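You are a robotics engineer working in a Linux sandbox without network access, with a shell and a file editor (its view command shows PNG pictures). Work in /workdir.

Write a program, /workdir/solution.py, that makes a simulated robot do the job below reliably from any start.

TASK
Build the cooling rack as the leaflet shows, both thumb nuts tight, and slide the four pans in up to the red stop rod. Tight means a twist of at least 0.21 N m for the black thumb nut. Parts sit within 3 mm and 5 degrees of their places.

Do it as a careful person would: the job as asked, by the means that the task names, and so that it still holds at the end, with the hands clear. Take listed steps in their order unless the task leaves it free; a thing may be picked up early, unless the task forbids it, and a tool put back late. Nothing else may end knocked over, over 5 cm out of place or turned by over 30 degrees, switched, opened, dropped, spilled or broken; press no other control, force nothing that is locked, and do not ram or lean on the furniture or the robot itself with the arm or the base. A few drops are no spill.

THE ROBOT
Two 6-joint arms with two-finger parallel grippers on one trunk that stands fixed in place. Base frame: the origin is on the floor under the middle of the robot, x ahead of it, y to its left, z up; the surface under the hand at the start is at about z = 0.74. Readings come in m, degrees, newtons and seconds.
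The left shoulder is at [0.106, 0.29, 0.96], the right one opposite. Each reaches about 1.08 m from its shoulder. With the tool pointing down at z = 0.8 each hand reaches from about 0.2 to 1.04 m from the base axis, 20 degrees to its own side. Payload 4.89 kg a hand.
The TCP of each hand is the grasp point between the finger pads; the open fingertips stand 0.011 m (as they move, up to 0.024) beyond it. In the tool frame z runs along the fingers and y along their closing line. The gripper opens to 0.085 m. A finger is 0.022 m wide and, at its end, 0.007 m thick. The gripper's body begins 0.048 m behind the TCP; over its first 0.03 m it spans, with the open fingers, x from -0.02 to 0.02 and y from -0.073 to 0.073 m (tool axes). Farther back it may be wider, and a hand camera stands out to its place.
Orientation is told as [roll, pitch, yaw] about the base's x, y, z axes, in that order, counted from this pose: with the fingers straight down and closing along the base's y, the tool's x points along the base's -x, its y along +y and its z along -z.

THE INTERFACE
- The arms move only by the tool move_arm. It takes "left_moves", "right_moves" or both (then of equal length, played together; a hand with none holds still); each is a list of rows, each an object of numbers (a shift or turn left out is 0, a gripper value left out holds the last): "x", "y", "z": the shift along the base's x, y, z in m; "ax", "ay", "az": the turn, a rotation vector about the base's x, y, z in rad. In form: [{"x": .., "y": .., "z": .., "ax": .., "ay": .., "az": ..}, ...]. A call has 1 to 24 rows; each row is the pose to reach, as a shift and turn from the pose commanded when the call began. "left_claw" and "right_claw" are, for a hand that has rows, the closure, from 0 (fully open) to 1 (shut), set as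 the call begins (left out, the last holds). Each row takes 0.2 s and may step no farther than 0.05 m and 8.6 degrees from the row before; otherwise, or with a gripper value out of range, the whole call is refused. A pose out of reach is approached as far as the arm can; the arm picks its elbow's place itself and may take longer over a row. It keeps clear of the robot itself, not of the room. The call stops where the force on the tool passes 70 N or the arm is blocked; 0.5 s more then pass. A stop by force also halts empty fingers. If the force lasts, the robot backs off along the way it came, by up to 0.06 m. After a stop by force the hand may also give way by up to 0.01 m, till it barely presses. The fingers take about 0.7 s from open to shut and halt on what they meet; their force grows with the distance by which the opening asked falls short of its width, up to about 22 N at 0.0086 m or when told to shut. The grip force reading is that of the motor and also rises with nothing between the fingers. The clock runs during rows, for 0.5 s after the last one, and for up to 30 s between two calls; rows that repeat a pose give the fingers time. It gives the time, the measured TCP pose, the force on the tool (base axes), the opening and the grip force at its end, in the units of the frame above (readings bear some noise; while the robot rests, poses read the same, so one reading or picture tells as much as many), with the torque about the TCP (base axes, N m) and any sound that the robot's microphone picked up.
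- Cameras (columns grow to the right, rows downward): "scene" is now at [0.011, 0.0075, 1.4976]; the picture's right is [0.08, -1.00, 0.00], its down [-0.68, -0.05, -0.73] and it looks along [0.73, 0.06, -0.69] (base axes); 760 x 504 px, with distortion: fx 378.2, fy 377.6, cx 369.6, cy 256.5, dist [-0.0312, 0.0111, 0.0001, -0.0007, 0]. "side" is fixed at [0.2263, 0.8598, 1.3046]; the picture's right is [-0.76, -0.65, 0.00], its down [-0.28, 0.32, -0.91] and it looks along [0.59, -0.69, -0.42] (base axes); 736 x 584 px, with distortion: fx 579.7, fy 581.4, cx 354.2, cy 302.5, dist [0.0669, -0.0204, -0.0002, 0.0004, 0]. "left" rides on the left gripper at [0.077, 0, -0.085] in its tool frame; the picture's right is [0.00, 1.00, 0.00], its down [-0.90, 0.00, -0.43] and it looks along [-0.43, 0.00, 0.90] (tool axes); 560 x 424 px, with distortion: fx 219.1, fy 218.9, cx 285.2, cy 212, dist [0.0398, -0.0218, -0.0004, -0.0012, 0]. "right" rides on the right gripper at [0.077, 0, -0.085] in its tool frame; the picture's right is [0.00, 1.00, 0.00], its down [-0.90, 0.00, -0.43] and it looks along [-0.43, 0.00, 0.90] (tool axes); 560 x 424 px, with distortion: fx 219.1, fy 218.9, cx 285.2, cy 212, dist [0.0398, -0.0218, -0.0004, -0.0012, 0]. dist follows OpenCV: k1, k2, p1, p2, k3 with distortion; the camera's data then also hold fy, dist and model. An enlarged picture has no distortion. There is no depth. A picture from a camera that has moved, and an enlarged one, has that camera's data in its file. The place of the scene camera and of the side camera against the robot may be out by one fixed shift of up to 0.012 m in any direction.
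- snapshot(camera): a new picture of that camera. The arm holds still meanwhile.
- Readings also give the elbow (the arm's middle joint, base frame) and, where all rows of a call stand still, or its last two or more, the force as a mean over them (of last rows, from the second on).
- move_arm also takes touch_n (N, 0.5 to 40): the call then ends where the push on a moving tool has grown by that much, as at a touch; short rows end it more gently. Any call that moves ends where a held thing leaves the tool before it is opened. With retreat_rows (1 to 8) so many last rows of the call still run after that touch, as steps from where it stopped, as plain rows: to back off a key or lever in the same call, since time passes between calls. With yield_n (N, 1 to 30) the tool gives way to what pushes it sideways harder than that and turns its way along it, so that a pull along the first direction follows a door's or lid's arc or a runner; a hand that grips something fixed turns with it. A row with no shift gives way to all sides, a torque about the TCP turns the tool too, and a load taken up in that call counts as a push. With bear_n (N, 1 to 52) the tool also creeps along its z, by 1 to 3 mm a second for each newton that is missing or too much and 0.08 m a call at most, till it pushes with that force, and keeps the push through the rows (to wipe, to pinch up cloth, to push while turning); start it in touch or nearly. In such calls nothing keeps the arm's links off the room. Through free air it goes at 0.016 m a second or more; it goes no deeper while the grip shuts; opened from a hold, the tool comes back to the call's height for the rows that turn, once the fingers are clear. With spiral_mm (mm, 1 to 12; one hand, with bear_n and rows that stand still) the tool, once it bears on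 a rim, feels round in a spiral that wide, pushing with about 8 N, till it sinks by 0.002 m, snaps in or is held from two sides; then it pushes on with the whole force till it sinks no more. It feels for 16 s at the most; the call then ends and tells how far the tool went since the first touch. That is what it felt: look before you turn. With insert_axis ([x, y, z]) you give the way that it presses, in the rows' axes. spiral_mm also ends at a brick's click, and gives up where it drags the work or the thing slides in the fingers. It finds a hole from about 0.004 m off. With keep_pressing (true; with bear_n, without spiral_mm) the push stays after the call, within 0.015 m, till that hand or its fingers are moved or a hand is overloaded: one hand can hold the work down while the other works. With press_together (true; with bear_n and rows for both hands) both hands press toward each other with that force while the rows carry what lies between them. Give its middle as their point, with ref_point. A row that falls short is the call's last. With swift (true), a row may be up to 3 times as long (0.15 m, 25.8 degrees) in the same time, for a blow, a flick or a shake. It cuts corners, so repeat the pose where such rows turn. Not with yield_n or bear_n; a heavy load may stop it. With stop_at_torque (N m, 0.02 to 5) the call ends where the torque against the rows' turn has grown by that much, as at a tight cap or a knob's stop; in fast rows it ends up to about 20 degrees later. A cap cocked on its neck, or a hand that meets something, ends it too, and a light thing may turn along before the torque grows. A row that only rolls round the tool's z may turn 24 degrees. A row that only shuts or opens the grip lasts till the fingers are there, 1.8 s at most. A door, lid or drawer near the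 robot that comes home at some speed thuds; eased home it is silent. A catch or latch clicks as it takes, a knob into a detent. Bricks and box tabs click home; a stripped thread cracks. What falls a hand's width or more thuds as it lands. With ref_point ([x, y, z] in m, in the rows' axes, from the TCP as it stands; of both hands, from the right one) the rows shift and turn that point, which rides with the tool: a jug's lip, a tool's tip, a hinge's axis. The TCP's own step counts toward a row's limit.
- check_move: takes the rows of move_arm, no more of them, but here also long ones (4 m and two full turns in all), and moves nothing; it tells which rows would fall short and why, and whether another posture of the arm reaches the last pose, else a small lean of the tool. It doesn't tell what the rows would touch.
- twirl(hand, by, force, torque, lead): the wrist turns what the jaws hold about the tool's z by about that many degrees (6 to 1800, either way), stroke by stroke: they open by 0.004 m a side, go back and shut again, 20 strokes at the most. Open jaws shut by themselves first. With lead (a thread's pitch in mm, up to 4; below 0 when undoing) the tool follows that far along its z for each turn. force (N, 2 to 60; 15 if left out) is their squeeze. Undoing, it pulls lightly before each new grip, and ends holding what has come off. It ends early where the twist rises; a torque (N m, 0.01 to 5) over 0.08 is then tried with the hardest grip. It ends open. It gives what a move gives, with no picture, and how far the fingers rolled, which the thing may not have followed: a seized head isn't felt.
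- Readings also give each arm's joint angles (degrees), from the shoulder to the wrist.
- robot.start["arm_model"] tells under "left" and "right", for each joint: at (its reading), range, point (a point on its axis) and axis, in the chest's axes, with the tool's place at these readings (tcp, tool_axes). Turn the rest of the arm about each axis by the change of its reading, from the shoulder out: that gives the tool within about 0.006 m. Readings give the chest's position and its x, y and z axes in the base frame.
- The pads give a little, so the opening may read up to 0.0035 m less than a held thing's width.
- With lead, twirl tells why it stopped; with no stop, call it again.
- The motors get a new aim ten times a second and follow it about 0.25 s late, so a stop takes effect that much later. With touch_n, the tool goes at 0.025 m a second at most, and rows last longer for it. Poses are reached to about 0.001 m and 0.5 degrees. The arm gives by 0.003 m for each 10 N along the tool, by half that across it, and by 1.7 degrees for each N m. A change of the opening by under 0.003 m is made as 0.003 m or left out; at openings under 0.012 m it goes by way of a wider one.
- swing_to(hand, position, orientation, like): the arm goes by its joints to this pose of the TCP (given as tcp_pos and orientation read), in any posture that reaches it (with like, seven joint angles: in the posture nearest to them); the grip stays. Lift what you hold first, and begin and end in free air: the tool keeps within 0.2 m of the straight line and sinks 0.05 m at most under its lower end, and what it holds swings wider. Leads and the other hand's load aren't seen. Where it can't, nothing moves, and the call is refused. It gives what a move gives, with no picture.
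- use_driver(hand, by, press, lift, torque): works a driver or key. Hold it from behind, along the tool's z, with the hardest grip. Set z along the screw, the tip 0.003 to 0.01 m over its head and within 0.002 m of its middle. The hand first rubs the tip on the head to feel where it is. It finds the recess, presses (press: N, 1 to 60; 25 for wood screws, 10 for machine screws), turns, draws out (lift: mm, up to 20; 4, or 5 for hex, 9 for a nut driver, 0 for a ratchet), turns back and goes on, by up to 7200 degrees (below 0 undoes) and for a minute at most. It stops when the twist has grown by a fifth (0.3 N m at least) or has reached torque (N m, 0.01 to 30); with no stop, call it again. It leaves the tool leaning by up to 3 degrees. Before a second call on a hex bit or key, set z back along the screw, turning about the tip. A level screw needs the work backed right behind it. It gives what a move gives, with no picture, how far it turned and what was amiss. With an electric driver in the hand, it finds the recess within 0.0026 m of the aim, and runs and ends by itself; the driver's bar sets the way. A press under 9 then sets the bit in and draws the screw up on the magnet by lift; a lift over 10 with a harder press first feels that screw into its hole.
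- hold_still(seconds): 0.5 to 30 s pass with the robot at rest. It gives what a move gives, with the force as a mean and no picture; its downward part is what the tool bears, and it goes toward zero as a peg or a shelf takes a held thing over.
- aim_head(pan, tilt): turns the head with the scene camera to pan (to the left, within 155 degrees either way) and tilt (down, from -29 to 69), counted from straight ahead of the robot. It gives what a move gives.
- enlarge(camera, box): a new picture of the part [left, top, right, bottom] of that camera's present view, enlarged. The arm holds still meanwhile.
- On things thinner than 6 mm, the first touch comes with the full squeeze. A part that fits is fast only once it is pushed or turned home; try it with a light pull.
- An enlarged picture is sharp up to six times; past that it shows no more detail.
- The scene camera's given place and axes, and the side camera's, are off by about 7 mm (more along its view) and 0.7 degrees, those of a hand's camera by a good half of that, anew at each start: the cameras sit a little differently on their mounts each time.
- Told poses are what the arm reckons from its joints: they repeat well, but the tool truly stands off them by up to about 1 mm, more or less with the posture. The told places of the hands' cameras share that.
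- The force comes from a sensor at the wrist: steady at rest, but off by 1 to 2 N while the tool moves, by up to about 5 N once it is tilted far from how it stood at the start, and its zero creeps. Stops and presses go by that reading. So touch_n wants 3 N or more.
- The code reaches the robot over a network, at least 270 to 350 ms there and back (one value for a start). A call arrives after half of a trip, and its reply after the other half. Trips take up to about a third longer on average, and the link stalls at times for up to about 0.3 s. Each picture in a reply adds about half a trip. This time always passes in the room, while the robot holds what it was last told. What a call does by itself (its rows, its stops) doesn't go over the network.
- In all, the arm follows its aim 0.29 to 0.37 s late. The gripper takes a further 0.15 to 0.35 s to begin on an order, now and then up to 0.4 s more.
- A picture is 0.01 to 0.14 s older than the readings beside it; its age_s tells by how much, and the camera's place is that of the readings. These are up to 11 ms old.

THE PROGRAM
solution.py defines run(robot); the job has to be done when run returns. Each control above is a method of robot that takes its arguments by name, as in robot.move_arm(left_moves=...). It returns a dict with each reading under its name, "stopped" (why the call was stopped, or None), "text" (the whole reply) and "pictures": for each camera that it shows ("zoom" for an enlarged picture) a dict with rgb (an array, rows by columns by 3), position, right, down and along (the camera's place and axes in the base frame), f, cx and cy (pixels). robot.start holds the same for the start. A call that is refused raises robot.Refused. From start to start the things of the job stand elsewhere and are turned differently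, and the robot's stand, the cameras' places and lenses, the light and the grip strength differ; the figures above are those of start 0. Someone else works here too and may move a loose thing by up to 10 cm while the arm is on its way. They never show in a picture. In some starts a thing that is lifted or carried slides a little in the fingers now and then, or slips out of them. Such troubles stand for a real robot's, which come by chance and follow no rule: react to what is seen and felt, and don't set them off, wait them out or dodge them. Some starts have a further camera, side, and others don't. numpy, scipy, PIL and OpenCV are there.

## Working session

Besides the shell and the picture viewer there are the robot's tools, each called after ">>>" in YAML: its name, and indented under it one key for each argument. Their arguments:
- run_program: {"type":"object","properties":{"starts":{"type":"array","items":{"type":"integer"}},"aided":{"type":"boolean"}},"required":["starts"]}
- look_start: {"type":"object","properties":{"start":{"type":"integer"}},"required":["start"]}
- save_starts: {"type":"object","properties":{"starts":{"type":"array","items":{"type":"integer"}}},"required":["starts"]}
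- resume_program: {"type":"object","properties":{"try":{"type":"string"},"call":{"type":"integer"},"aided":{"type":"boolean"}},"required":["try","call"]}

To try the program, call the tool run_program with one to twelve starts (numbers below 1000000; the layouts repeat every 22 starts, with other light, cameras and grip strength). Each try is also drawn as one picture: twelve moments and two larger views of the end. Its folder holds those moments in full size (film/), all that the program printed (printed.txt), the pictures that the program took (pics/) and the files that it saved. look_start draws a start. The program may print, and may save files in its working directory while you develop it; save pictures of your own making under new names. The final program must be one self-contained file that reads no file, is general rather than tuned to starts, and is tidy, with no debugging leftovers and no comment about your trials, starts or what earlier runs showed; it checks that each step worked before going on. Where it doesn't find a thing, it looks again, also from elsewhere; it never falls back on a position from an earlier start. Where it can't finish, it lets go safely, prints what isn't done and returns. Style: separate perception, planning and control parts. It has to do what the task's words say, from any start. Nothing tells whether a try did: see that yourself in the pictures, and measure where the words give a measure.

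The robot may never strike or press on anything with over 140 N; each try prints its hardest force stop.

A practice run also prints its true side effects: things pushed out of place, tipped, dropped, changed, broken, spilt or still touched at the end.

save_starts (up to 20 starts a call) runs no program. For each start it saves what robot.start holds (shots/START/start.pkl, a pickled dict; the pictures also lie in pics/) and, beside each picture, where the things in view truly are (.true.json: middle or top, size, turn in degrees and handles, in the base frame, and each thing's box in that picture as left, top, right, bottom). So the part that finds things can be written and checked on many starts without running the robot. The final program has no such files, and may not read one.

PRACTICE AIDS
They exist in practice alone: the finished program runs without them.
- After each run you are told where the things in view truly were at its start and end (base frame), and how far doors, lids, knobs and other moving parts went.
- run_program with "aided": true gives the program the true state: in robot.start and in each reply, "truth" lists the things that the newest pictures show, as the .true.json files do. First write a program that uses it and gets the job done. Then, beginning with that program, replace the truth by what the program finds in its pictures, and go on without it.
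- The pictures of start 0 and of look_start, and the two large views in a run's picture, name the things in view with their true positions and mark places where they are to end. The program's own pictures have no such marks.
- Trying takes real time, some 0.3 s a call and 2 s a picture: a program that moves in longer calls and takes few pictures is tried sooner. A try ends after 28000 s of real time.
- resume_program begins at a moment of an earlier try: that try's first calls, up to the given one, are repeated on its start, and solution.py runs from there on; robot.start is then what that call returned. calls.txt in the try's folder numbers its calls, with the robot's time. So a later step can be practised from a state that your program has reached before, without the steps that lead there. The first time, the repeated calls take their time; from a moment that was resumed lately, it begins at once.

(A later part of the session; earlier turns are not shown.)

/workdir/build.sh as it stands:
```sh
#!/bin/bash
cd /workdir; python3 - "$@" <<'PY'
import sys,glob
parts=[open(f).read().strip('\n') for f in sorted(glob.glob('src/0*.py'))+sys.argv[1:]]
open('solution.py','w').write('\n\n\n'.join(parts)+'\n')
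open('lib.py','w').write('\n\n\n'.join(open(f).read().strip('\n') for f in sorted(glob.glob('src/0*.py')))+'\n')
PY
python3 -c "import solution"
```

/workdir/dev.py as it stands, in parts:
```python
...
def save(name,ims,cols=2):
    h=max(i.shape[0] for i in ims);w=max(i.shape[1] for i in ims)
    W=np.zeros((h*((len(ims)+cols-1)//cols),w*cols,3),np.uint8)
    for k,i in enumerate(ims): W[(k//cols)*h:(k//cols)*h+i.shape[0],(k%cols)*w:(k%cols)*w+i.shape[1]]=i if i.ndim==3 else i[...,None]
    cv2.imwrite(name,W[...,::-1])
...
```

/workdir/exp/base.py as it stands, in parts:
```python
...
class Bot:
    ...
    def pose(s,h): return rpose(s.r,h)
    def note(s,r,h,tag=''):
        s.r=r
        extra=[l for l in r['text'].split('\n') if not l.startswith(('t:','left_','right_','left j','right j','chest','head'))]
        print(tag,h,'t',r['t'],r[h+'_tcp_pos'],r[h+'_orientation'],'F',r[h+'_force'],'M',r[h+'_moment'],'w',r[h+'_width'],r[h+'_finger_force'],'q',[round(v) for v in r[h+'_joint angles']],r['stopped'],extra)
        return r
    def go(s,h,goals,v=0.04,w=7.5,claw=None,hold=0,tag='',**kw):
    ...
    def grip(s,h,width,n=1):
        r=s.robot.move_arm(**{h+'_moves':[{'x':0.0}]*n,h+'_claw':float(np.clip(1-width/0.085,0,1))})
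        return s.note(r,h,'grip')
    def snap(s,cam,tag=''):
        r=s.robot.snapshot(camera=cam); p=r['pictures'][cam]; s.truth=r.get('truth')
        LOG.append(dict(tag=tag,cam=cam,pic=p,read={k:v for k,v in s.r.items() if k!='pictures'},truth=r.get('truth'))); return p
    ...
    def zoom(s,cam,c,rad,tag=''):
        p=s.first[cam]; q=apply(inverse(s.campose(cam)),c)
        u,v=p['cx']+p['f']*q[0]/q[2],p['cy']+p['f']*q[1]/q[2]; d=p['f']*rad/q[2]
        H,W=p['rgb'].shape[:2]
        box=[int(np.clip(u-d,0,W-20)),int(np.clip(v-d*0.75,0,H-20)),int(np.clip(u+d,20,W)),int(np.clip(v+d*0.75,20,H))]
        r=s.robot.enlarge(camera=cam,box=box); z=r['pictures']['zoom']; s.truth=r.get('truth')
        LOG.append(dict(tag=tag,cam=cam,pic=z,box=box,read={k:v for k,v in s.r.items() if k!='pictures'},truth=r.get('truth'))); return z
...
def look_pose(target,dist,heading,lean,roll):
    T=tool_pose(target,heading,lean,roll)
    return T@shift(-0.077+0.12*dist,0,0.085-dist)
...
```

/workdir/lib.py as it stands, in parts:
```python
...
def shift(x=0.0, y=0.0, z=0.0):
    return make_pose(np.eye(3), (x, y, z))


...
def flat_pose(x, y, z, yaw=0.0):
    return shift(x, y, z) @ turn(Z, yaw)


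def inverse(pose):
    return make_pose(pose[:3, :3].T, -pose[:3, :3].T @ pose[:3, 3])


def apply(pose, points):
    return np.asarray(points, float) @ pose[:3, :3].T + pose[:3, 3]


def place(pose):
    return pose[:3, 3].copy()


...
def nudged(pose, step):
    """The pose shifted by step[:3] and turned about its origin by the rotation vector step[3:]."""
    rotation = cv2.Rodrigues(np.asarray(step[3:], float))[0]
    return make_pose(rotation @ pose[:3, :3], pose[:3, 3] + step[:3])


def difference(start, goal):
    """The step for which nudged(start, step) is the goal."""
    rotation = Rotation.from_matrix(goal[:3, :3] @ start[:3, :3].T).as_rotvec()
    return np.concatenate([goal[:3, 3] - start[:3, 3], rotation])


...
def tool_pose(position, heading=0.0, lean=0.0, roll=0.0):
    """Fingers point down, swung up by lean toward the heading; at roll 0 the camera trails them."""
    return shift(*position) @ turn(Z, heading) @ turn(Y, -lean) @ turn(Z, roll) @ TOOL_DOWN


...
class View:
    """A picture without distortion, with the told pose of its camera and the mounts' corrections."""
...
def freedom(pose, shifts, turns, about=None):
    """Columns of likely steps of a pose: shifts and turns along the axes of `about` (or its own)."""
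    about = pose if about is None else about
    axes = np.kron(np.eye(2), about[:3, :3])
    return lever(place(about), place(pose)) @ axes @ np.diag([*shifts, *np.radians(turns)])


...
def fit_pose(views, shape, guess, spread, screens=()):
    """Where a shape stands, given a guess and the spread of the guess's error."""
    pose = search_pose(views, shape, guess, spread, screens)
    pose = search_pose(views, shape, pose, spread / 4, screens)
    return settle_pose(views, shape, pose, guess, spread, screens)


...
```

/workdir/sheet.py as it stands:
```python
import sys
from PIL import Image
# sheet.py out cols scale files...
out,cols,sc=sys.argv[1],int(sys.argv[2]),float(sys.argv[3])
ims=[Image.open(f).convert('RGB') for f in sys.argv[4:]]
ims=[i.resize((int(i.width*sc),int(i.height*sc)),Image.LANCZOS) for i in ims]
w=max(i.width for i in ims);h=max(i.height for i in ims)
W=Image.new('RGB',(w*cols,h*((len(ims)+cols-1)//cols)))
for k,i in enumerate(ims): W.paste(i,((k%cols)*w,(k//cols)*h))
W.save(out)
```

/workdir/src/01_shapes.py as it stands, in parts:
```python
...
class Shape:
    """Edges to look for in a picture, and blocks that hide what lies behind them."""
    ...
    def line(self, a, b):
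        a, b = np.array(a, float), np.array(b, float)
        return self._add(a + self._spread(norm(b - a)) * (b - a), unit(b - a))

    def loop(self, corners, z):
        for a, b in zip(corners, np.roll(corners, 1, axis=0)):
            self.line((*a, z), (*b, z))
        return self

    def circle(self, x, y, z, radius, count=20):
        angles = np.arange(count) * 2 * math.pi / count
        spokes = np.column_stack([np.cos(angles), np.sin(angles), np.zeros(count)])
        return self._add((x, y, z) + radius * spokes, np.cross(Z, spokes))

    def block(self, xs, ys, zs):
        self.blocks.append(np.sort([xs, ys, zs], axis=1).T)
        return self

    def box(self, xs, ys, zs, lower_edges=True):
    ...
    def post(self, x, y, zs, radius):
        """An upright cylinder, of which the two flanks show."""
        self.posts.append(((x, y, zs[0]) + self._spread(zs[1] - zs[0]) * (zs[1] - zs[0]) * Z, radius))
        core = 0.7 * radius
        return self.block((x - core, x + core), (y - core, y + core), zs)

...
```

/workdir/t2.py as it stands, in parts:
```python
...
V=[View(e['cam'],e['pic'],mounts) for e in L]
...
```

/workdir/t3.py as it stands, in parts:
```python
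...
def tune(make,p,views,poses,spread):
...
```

View /workdir/pics/a.png

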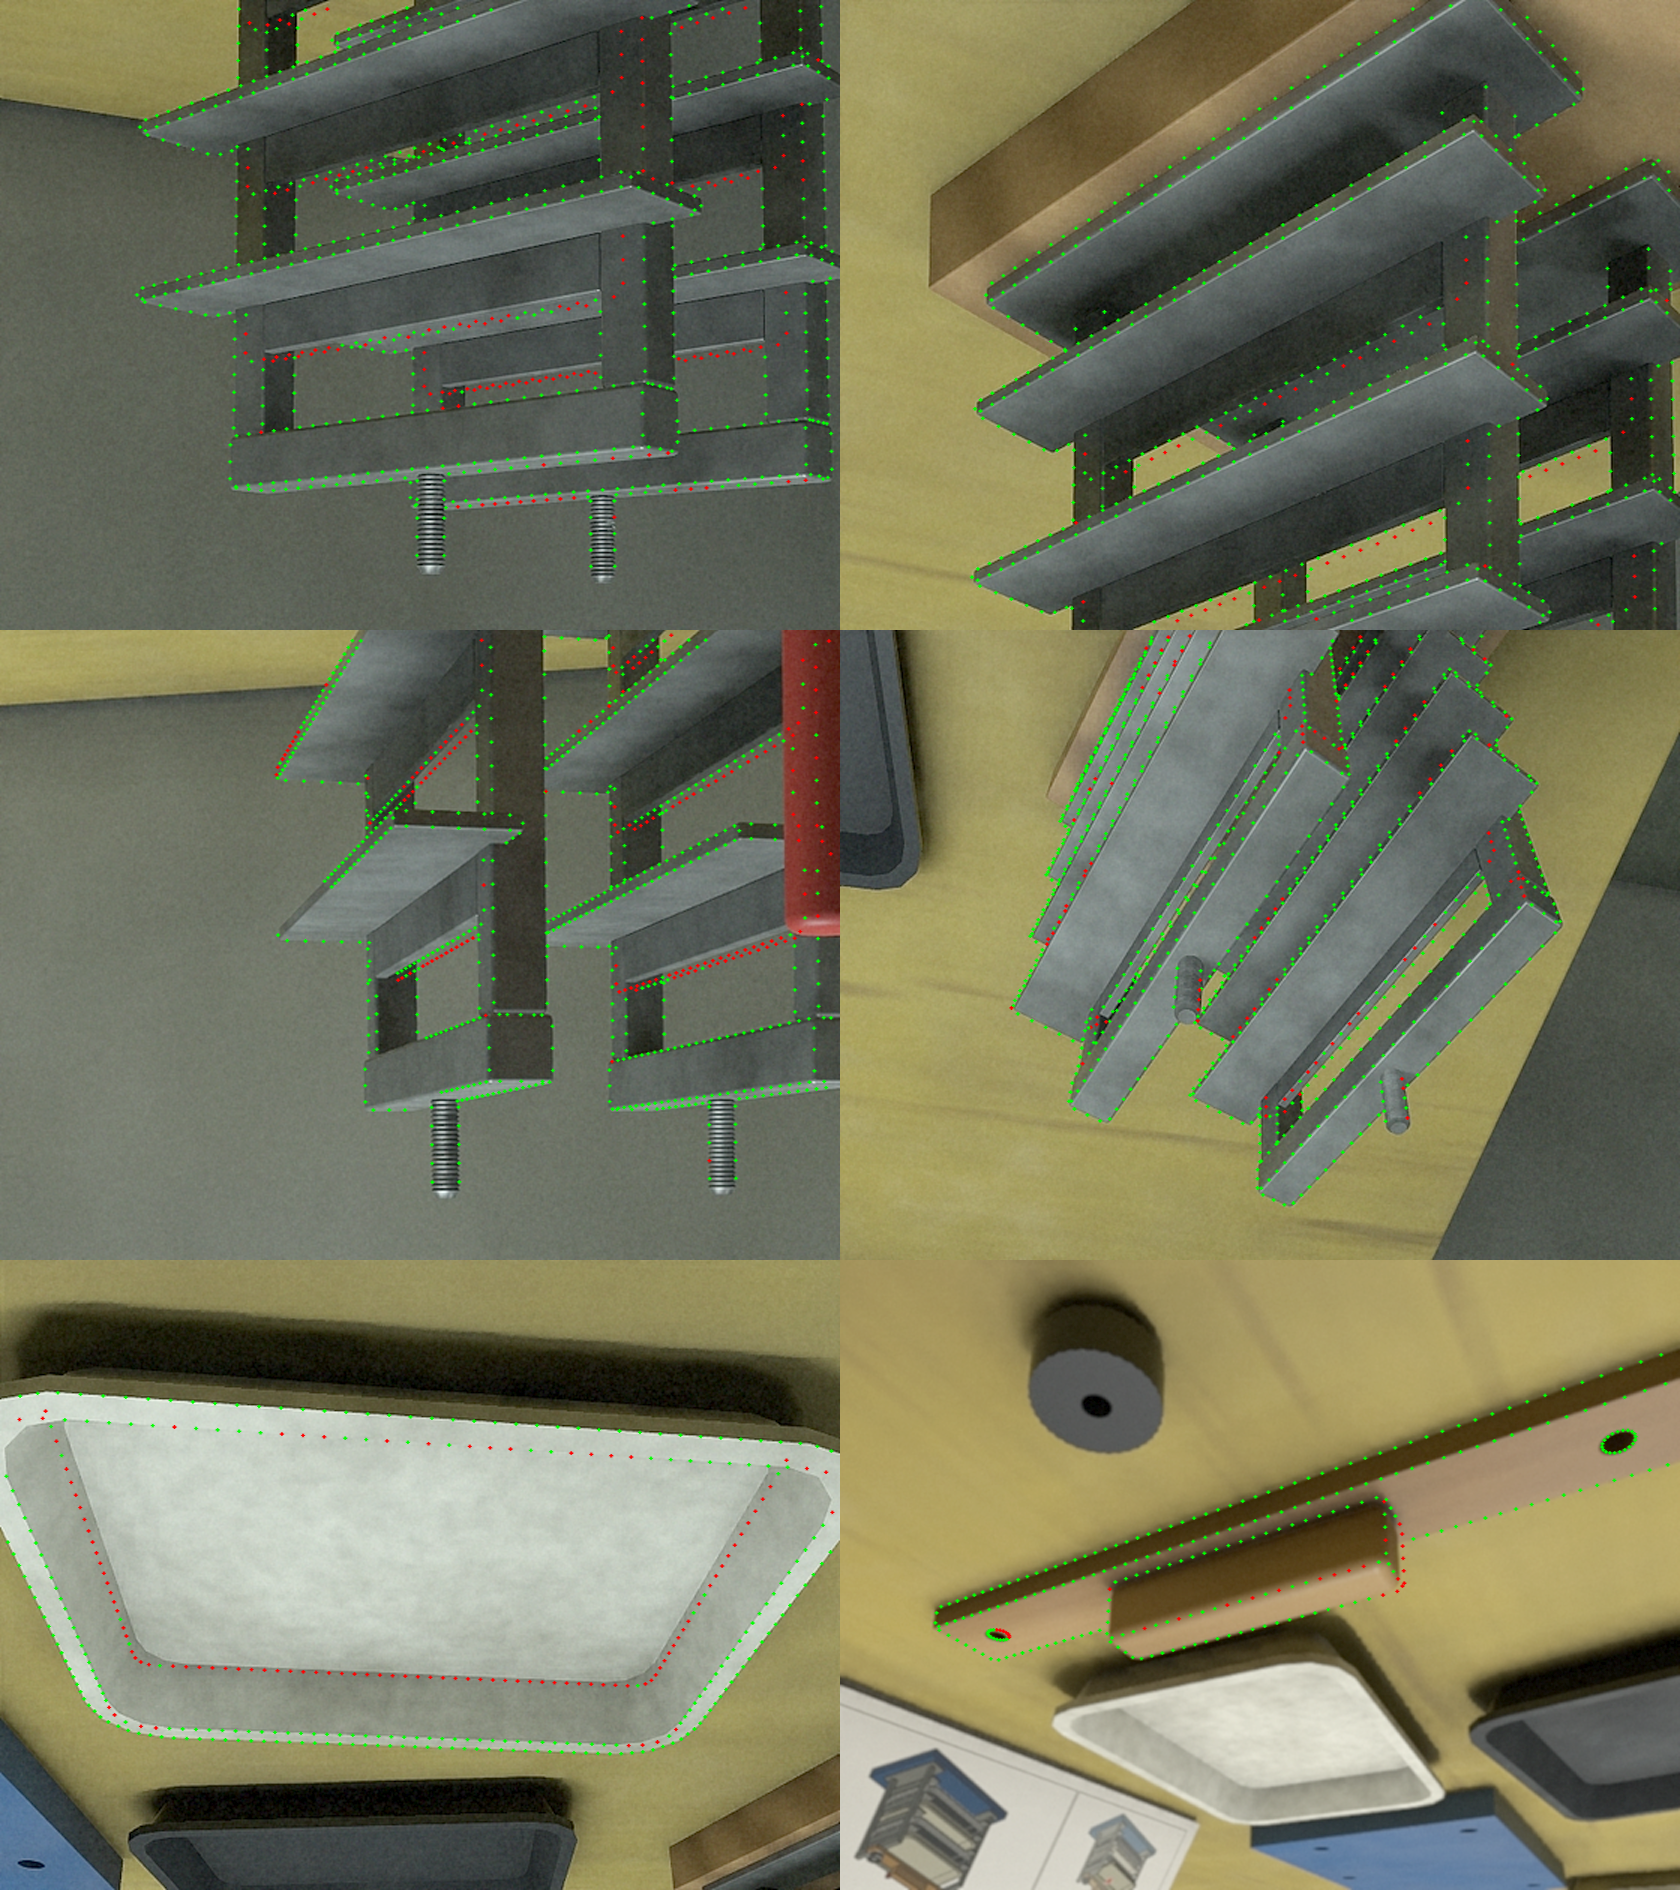

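```bash
cd /workdir
cat > t4.py <<'EOF'
from t3 import *
Ps=[flat_pose(.74,.315,.74,-5)]
s=tune(pan,dict(a=65,b=92,r=20,a1=59,b1=86,r1=14,a2=51.5,b2=78.5,r2=8,z2=2),V[18:21],Ps,([.001,.001,.0003],[.1,.1,.5]))
ims=[]
for i in range(22):
    d=pickle.load(open(f'shots/{i}/start.pkl','rb'))['pictures']['side']['rgb']
    g=d.astype(float); m=(g.min(2)>0.55*np.percentile(g.min(2),99.5))&(g.min(2)>0.7*g.max(2)); m[:130]=0; m[:,:330]=0;m[330:]=0
    m=cv2.morphologyEx(m.astype(np.uint8),cv2.MORPH_CLOSE,np.ones((5,5)))
    n,lab,st,c=cv2.connectedComponentsWithStats(m); k=1+np.argmax(st[1:,4]); x,y=c[k].astype(int)
    ims.append(cv2.resize(d[max(y-75,0):y+75,x-90:x+90],None,fx=1.7,fy=1.7,interpolation=cv2.INTER_CUBIC))
save('pics/a.png',ims,6)
EOF
python3 t4.py
```

```text
{'a': 65.1, 'b': 92.0, 'r': 19.9, 'a1': 59.0, 'b1': 85.9, 'r1': 15.8, 'a2': 51.0, 'b2': 78.0, 'r2': 12.0, 'z2': 1.8} [(array([740.17, 315.75, 739.88]), -5.4)] 0.9727024567788899Traceback (most recent call last):
  File "/workdir/t4.py", line 9, in <module>
    n,lab,st,c=cv2.connectedComponentsWithStats(m); k=1+np.argmax(st[1:,4]); x,y=c[k].astype(int)
                                                        ~~~~~~~~~^^^^^^^^^^
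    return _wrapfunc(a, 'argmax', axis=axis, out=out, **kwds)
    return bound(*args, **kwds)
ValueError: attempt to get argmax of an empty sequence
```

View /workdir/pics/a.png

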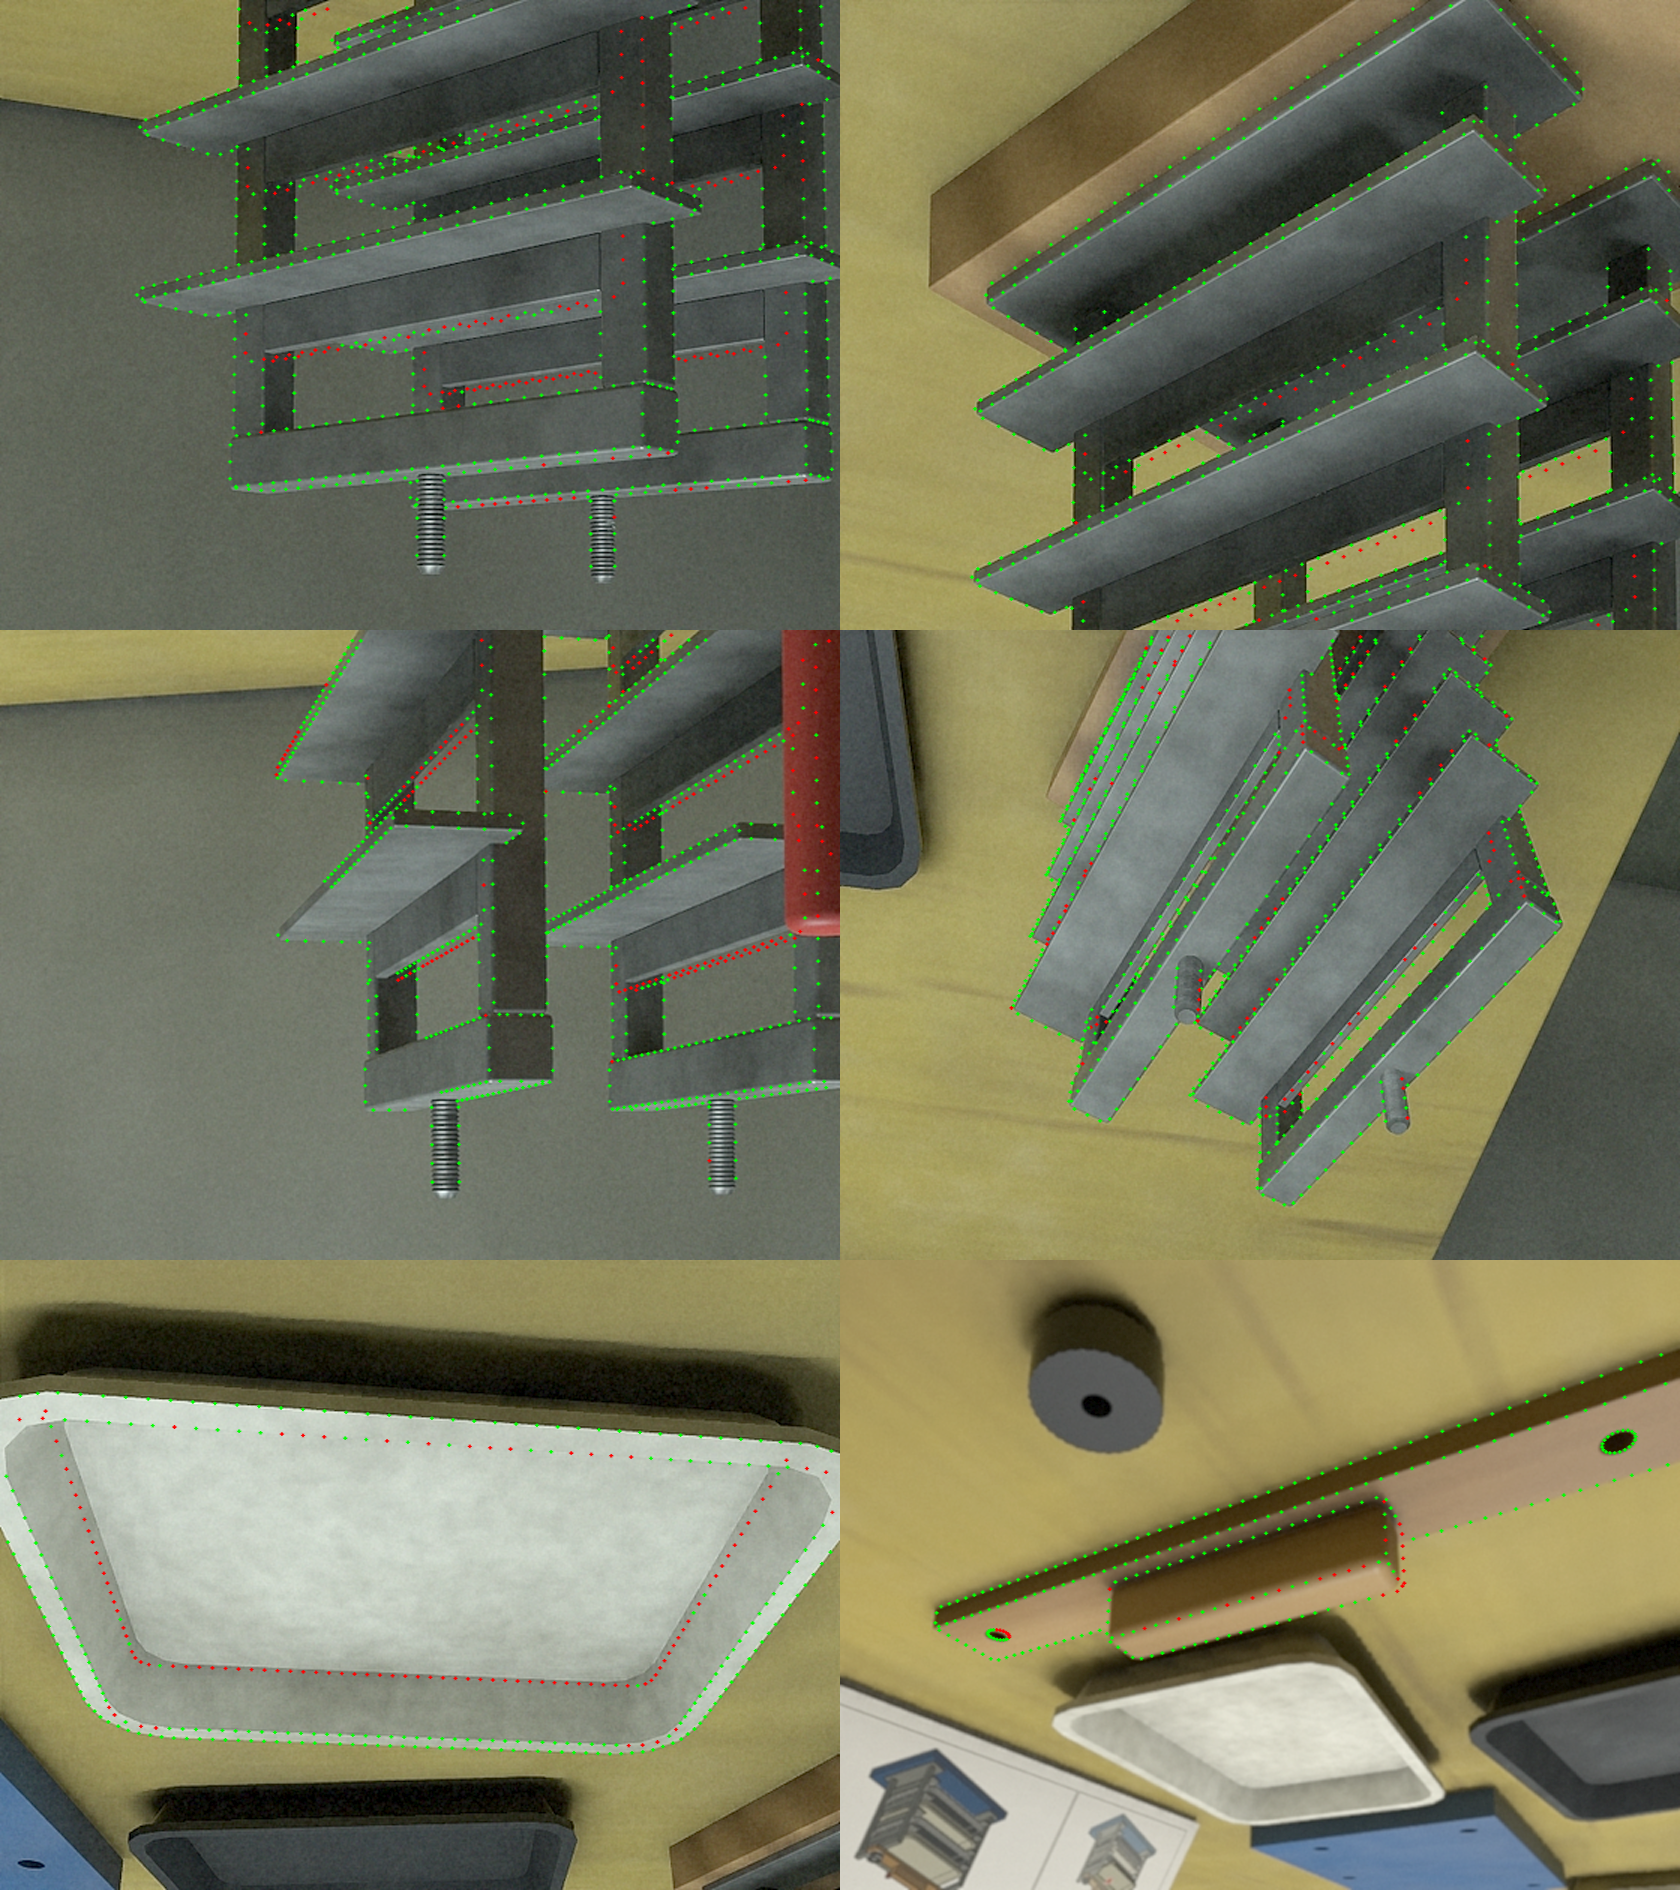

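```bash
cd /workdir; cat >> src/01_shapes.py <<'EOF'


BASE_HEIGHT, HOLDER_HEIGHT = 0.020, 0.022
BASE_HOLES = [(-0.06, 0.1), (-0.06, -0.1), (0.04, 0.1), (0.04, -0.1), (0.063, 0.0)]
PEG_LENGTH = 0.015
FRAME_TOP, STUD_TOP = 0.185, 0.205
LEDGE_TOPS = [0.030 + 0.038 * level for level in range(4)]
ROD_TOP, ROD_RADIUS = 0.168, 0.006
BAR_PLATE, BAR_TOP = 0.008, 0.028
NUT_HEIGHT, NUT_RADIUS = 0.014, 0.014
PAN_HEIGHT, PAN_HALF = 0.020, (0.065, 0.092)


def rounded_corners(half_x, half_y, radius):
    signs = [(1, 1), (-1, 1), (-1, -1), (1, -1)]
    return [(sx * (half_x - radius) + radius * math.cos(angle), sy * (half_y - radius) + radius * math.sin(angle))
            for k, (sx, sy) in enumerate(signs) for angle in (k + np.arange(4) / 3) * math.pi / 2]


def base_shape():
    """Origin in the middle of the top face; the rod's hole lies toward +x."""
    shape = Shape().box((-0.082, 0.082), (-0.125, 0.125), (-BASE_HEIGHT, 0), lower_edges=False)
    for x, y in BASE_HOLES:
        shape.circle(x, y, 0, 0.005)
    return shape


def frame_shape():
    """Origin under the foot plate, midway between the pegs; the ledges point toward -y."""
    shape = Shape().box((-0.065, 0.065), (-0.022, 0.012), (0, 0.004))
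    shape.box((-0.0548, 0.0548), (-0.0058, 0.0058), (0.1733, FRAME_TOP)).post(0, 0, (FRAME_TOP, STUD_TOP), 0.0028)
    for x in (-0.05, 0.05):
        shape.block((x - 0.0049, x + 0.0049), (-0.0049, 0.0049), (0.004, 0.1733))
        for dx, dy in itertools.product((-0.0049, 0.0049), repeat=2):
            shape.line((x + dx, dy, 0.004), (x + dx, dy, 0.1733))
    for z in LEDGE_TOPS:
        shape.box((-0.065, 0.065), (-0.0242, -0.0025), (z - 0.0025, z))
        shape.box((-0.045, 0.045), (-0.005, -0.0025), (z, z + 0.012), lower_edges=False)
    return shape


def rod_shape():
    """Origin under the collar."""
    shape = Shape().post(0, 0, (0.004, ROD_TOP - 0.002), ROD_RADIUS).circle(0, 0, 0.004, 0.013, 40)
    return shape.block((-0.009, 0.009), (-0.009, 0.009), (0, 0.004))


def bar_shape():
    """Origin in the middle of the underside; the bar runs along y."""
    shape = Shape().box((-0.014, 0.014), (-0.116, 0.116), (0, BAR_PLATE))
    shape.block((-0.008, 0.008), (-0.045, 0.045), (BAR_PLATE, BAR_TOP))
    return shape.circle(0, 0.1, BAR_PLATE, 0.0037).circle(0, -0.1, BAR_PLATE, 0.0037)


def nut_shape():
    """Origin in the middle of the underside."""
    shape = Shape(0.0015).post(0, 0, (0.001, NUT_HEIGHT), NUT_RADIUS)
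    return shape.circle(0, 0, NUT_HEIGHT, NUT_RADIUS, 48).circle(0, 0, NUT_HEIGHT, 0.0032, 24)


def pan_shape():
    """Origin in the middle of the underside; the long sides run along y."""
    shape = Shape().loop(rounded_corners(*PAN_HALF, 0.020), PAN_HEIGHT)
    shape.loop(rounded_corners(0.059, 0.086, 0.016), PAN_HEIGHT).loop(rounded_corners(0.051, 0.078, 0.012), 0.0018)
    for side in (-1, 1):
        shape.block((side * 0.059, side * 0.062), (-0.084, 0.084), (0, PAN_HEIGHT))
        shape.block((-0.057, 0.057), (side * 0.086, side * 0.089), (0, PAN_HEIGHT))
    return shape.block((-0.057, 0.057), (-0.084, 0.084), (0, 0.0018))


def holder_shape():
    """Origin in the middle of the top face; the rod's end lies toward -x."""
    return Shape().box((-0.11, 0.11), (-0.055, 0.055), (-HOLDER_HEIGHT, 0), lower_edges=False)


SHAPES = {"base": base_shape(), "frame": frame_shape(), "rod": rod_shape(), "bar": bar_shape(),
          "nut": nut_shape(), "pan": pan_shape(), "holder": holder_shape()}
EOF
cat >> exp/base.py <<'EOF'
np.set_printoptions(suppress=True,precision=2,linewidth=200)
def mm(d): return np.concatenate([d[:3]*1000,np.degrees(d[3:])])
MOUNTS={'scene':np.eye(4),'side':np.eye(4),'left':nudged(np.eye(4),np.r_[np.array([2.27,-6.1,1.57])/1000,np.radians([-.04,.1,.27])]),'right':nudged(np.eye(4),np.r_[np.array([3.79,-1.86,9.05])/1000,np.radians([.05,.5,-.31])])}
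BASE=flat_pose(0.8702,0.0503,0.7593)
def view(b,cam,c,rad,tag=''): return View(cam,b.zoom(cam,c,rad,tag),MOUNTS)
EOF
cat > exp/e2.py <<'EOF'
def main(b):
    b.go('right',look_pose((0.62,0.25,1.0),0.35,70,65,0))
    b.go('left',tool_pose((0.62,0.25,0.95)))
    b.zoom('right',(0.6,0.25,1.02),0.15,'hand')
    for k,(dx,ay) in enumerate([(0,0),(0,0),(.0005,0),(.0005,0),(-.0005,0),(-.0005,0),(.01,0),(-.01,0),(.01,0),(-.01,0),(0,.0035),(0,.0035),(0,-.0035),(0,-.0035),(0,.1),(0,-.1),(0,-.1),(0,.1)]):
        r=b.robot.move_arm(left_moves=[{'x':dx,'ay':ay}]*2); b.r=r
        print(dx,round(math.degrees(ay),1),r['left_tcp_pos'],r['left_orientation'],r['left_force'],r['left_moment'],r['left_elbow'])
    b.go('left',tool_pose((0.62,0.25,0.95),0,0,70))
    b.zoom('right',(0.62,0.25,1.0),0.12,'hand')
    for w in (0.06,0.04,0.03): b.grip('left',w)
    b.zoom('right',(0.62,0.25,1.0),0.12,'hand')
    b.go('right',look_pose((0.86,0.15,0.8),0.3,60,55,0))
    F=flat_pose(.889,.4916,.7612,-23.1)
    G=tool_pose((-0.035,0,0.177),0,30)
    b.go('left',[tool_pose((0.62,0.3,1.06),0,0,30),shift(0,0,0.1)@F@G])
    b.go('left',F@G,v=0.015)
    b.grip('left',0,2)
    T=b.pose('left'); H=inverse(T)@F
    b.go('left',shift(0,0,0.004)@T,v=0.004,hold=2)
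    b.go('left',shift(0,0,0.03)@T,v=0.004,hold=2)
    b.snap('left')
    def held(cams,H):
        P=b.pose('left')@H
        vs=[view(b,c,apply(P,(0,0,0.05)),0.12,'held') for c in cams]
        sp=freedom(P,[.002,.001,.002],[1,1.5,1],b.pose('left'))
        for v in vs+[None]:
            f=fit_pose([v] if v else vs,SHAPES['frame'],P,sp); print('held',v and v.camera,mm(difference(P,f.pose)),f.share,f.count)
        return inverse(b.pose('left'))@f.pose
    H=held(['left'],H)
    goal=BASE@shift(-0.01,0.1,0)
    b.go('left',[F@shift(0,-0.08,0.05)@inverse(H),shift(0,0,0.05)@goal@inverse(H),shift(0,0,0.02)@goal@inverse(H)],v=0.025,hold=2)
    H=held(['left','right'],H)
    b.zoom('right',place(goal),0.08,'pegs')
    b.go('left',shift(0,0,0.018)@goal@inverse(H),hold=2)
    b.go('left',shift(0,0,-0.003)@goal@inverse(H),v=0.002,touch_n=6)
    print('seat',mm(difference(goal,b.pose('left')@H)))
    b.note(b.robot.hold_still(seconds=0.5),'left')
    b.zoom('right',place(goal),0.08,'pegs')
EOF
./build.sh exp/base.py exp/e2.py
```

```text
(no output)
```

>>> run_program:
  starts: [0]
  aided: true

```text
start 0: the program ran to its end; ended at 69 s after 43 calls; force stops 0; side effects: cooler side is still touched; picture: runs/005_start0/film.png
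truly, at the start (base frame, m): side frame middle [0.91, 0.541, 0.857], turned -113.0 degrees; side frame middle [0.886, 0.485, 0.857], turned -113.0 degrees; red stop rod middle [0.788, 0.561, 0.838], turned -23.0 degrees; wooden top bar middle [0.796, -0.344, 0.754], turned -2.0 degrees; black bun pan middle [0.697, -0.132, 0.75], turned -84.0 degrees; silver bun pan middle [0.859, -0.212, 0.75], turned -94.0 degrees; black bun pan middle [0.936, 0.291, 0.75], turned -87.0 degrees; silver bun pan middle [0.74, 0.315, 0.75], turned -95.0 degrees; black thumb nut middle [0.887, -0.474, 0.747], turned 11.0 degrees; black thumb nut middle [0.791, -0.414, 0.747], turned 110.0 degrees; wooden frame holder middle [0.866, 0.528, 0.751], turned -113.0 degrees
truly, at the end (base frame, m): side frame middle [0.91, 0.541, 0.857], turned -113.0 degrees; side frame middle [0.86, 0.144, 0.855], turned -90.0 degrees; red stop rod middle [0.788, 0.561, 0.838], turned -23.0 degrees; wooden top bar middle [0.796, -0.344, 0.754], turned -2.0 degrees; black bun pan middle [0.697, -0.132, 0.75], turned -84.0 degrees; silver bun pan middle [0.859, -0.212, 0.75], turned -94.0 degrees; black bun pan middle [0.936, 0.291, 0.75], turned -87.0 degrees; silver bun pan middle [0.74, 0.315, 0.75], turned -95.0 degrees; black thumb nut middle [0.887, -0.474, 0.747], turned 11.0 degrees; black thumb nut middle [0.791, -0.414, 0.747], turned 110.0 degrees; blue rack base middle [0.87, 0.05, 0.75], turned -90.0 degrees; wooden frame holder middle [0.866, 0.528, 0.751], turned -113.0 degrees
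0.0181, 0.9562] [-0.2, -54.9, 60.4] F [-2.6, -0.4, 1.2] M [-0.08, -0.1, -0.22] w 0.0851 0.2 q [12, 43, 0, 86, 172, 52, -33] None []
 err [ 0.2 -0.6  0.1] [0.1 0.2 0.1] left t 45.5 [0.857, 0.5047, 1.0383] [0.0, -29.8, -23.0] F [0.0, 0.4, 0.3] M [-0.02, 0.01, -0.03] w 0.0304 0.0 q [-22, 31, 0, 76, 129, 70, -41] None []
 err [-0.2  0.7  0. ] [ 0.1 -0.3  0.1] left t 48.6 [0.8566, 0.506, 0.9382] [0.2, -30.2, -23.1] F [-0.3, 0.3, 1.1] M [0.03, 0.03, -0.03] w 0.0304 0.0 q [-22, 36, 0, 84, 142, 69, -41] None []
grip left t 50.3 [0.8565, 0.5059, 0.9381] [0.2, -30.2, -23.1] F [-0.4, 0.2, 1.4] M [0.0, -0.04, -0.05] w 0.0117 21.9 q [-22, 36, 0, 84, 142, 69, -41] None []
 err [ 0.2 -0.3 -0.8] [0.1 0.2 0. ] left t 52.0 [0.8567, 0.5056, 0.9413] [0.2, -30.0, -23.1] F [-0.2, 0.7, -2.6] M [-0.02, 0.06, -0.08] w 0.0117 22.1 q [-22, 36, 0, 83, 142, 69, -41] None []
 err [-0.1  0.1  0.8] [-0.3 -0.2 -0. ] left t 54.7 [0.8564, 0.506, 0.9689] [0.0, -30.5, -23.0] F [0.1, 0.7, -1.6] M [0.01, 0.16, -0.06] w 0.0117 22.0 q [-22, 34, 0, 82, 139, 69, -41] None []
held left [ 0.07  0.26 -0.4  -0.02  0.29 -0.05] 0.9806763285024155 207
held None [ 0.07  0.26 -0.4  -0.02  0.29 -0.05] 0.9806763285024155 207
 err [ 0.3  0.2 -0.4] [-0.  -0.  -0.2] left t 60.6 [0.8242, 0.1502, 0.956] [0.3, -30.5, -0.2] F [-0.2, 0.0, -1.5] M [0.03, 0.11, 0.0] w 0.0117 21.8 q [12, 36, 0, 82, 148, 96, 10] None []
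held left [-0.4  -0.5  -0.25 -0.1   0.13 -0.05] 0.970873786407767 206
held right [-0.88 -0.17  0.68 -0.31 -0.15  0.56] 0.8055987558320373 643
held None [-0.59 -0.26  0.53 -0.22 -0.11  0.23] 0.8539458186101295 849
 err [-0.3 -0.5  0.4] [0.3 0.  0. ] left t 63.7 [0.8246, 0.1492, 0.9544] [0.9, -30.3, -0.5] F [0.4, 0.0, -1.4] M [0.03, 0.22, 0.01] w 0.0117 22.3 q [12, 37, 0, 82, 148, 97, 10] None []
 err [-0.1  0.3  3.3] [-0.3 -0.1  0. ] left t 67.0 [0.8248, 0.15, 0.9363] [0.3, -30.4, -0.2] F [0.6, 0.1, -1.0] M [0.01, 0.15, -0.03] w 0.0117 22.0 q [12, 38, 0, 83, 150, 96, 10] stopped in row 11 (left hand): the force on the tool changed by as much as was asked; the commanded pose now lies on the row's line, as far along as the tool got ["stopped in row 11 (left hand): the force on the tool changed by as much as was asked; the commanded pose now lies on the row's line, as far along as the tool got"]
seat [ 0.09 -0.52  0.36 -0.26 -0.05  0.03]
 left t 68.3 [0.8249, 0.15, 0.9364] [0.3, -30.3, -0.2] F [0.4, 0.2, -1.3] M [-0.01, 0.14, -0.02] w 0.0117 22.2 q [12, 38, 0, 83, 150, 96, 10] None []
real 61.055538177490234
```

```bash
cd /workdir; sed -n 3,24p runs/005_start0/printed.txt | cut -c1-170; P=runs/005_start0/pics; ls $P | grep png | tr '\n' ' '; python3 sheet.py pics/c.png 3 0.9 $(ls $P/*.png | grep -v 000_)
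```

```text
0 0.0 [0.6194, 0.2497, 0.95] [0.0, 0.0, 0.0] [-0.3, -0.3, 0.5] [0.04, -0.03, 0.03] [0.178, 0.4052, 1.368]
0 0.0 [0.6194, 0.2497, 0.95] [0.0, 0.0, 0.0] [0.0, 0.2, 0.8] [-0.04, 0.01, 0.04] [0.178, 0.4052, 1.368]
0.0005 0.0 [0.6206, 0.2498, 0.9499] [0.0, 0.0, 0.0] [0.2, -0.1, 0.7] [0.0, 0.03, 0.02] [0.1791, 0.405, 1.368]
0.0005 0.0 [0.6206, 0.2498, 0.95] [0.0, 0.0, 0.0] [0.2, 0.0, 0.5] [-0.01, 0.04, 0.02] [0.1791, 0.405, 1.368]
-0.0005 0.0 [0.6206, 0.2498, 0.95] [0.0, 0.0, 0.0] [0.2, -0.3, 0.6] [0.04, 0.03, 0.02] [0.1791, 0.405, 1.368]
-0.0005 0.0 [0.6206, 0.2498, 0.95] [0.0, 0.0, 0.0] [0.1, -0.5, 0.7] [0.06, 0.02, 0.01] [0.1791, 0.405, 1.368]
0.01 0.0 [0.6304, 0.2501, 0.9497] [0.0, 0.0, 0.0] [-0.1, 0.0, 0.5] [0.01, -0.01, 0.0] [0.1881, 0.405, 1.3651]
-0.01 0.0 [0.6203, 0.2491, 0.9496] [0.0, 0.0, 0.0] [0.3, -0.3, 0.5] [0.03, 0.01, 0.03] [0.1792, 0.4049, 1.3679]
0.01 0.0 [0.6303, 0.2501, 0.9503] [0.0, 0.0, 0.0] [-0.3, 0.0, 0.4] [0.0, -0.07, 0.01] [0.1869, 0.4052, 1.365]
-0.01 0.0 [0.6205, 0.25, 0.9498] [0.0, 0.0, 0.0] [0.6, 0.3, 0.9] [-0.05, 0.06, 0.03] [0.179, 0.4049, 1.368]
0 0.2 [0.6205, 0.25, 0.9499] [0.0, 0.0, 0.0] [0.5, 0.0, 0.6] [0.0, 0.06, 0.02] [0.179, 0.4049, 1.368]
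0 0.2 [0.6206, 0.25, 0.95] [0.0, 0.5, 0.0] [0.1, 0.1, 0.2] [-0.02, 0.01, 0.02] [0.181, 0.4048, 1.3671]
0 -0.2 [0.6206, 0.25, 0.9499] [0.0, 0.5, 0.0] [0.2, 0.1, 0.4] [-0.01, 0.02, 0.02] [0.181, 0.4048, 1.3671]
0 -0.2 [0.6205, 0.25, 0.9499] [0.0, 0.0, 0.0] [0.5, -0.5, 0.8] [0.06, 0.07, 0.01] [0.179, 0.405, 1.3682]
0 5.7 [0.6196, 0.2498, 0.9504] [0.1, 5.7, 0.0] [-0.1, -0.4, 0.5] [0.07, -0.01, 0.04] [0.1961, 0.4051, 1.363]
0 -5.7 [0.6198, 0.25, 0.95] [-0.1, 0.0, 0.0] [0.5, -0.1, -0.1] [0.01, 0.02, 0.01] [0.1782, 0.4059, 1.3678]
0 -5.7 [0.6199, 0.2501, 0.9504] [-0.2, -5.6, 0.0] [-0.2, 0.3, 0.5] [-0.02, -0.05, 0.01] [0.1632, 0.4061, 1.372]
0 5.7 [0.6199, 0.2499, 0.9502] [0.0, 0.1, 0.0] [0.5, -0.1, 0.5] [-0.01, 0.04, 0.02] [0.1789, 0.4051, 1.3681]
 err [-0.1 -0.1  0.1] [0.  0.1 0.2] left t 32.6 [0.6199, 0.2499, 0.9501] [0.1, 0.0, 70.2] F [0.0, -0.3, 0.3] M [0.05, 0.0, 0.02] w 0.0851 0.0 q [4, 16, 0, 100, 116, 90, 7
grip left t 34.8 [0.6199, 0.2499, 0.9501] [0.1, 0.0, 70.0] F [0.2, -0.1, 0.5] M [0.01, 0.02, 0.01] w 0.0605 0.1 q [4, 16, 0, 100, 117, 90, 74] None []
grip left t 36.3 [0.6199, 0.2499, 0.9501] [0.1, 0.0, 70.0] F [0.2, -0.1, 0.3] M [0.02, 0.02, 0.02] w 0.0405 0.1 q [4, 16, 0, 100, 117, 90, 74] None []
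grip left t 37.8 [0.6199, 0.2499, 0.9501] [0.1, 0.0, 70.0] F [0.2, -0.2, 0.6] M [0.03, 0.01, 0.01] w 0.0304 0.1 q [4, 16, 0, 100, 117, 90, 74] None []
000_left.png 000_right.png 000_scene.png 000_side.png 004_zoom.png 029_zoom.png 034_zoom.png 043_left.png 044_zoom.png 047_zoom.png 048_zoom.png 049_zoom.png 054_zoom.png 
```

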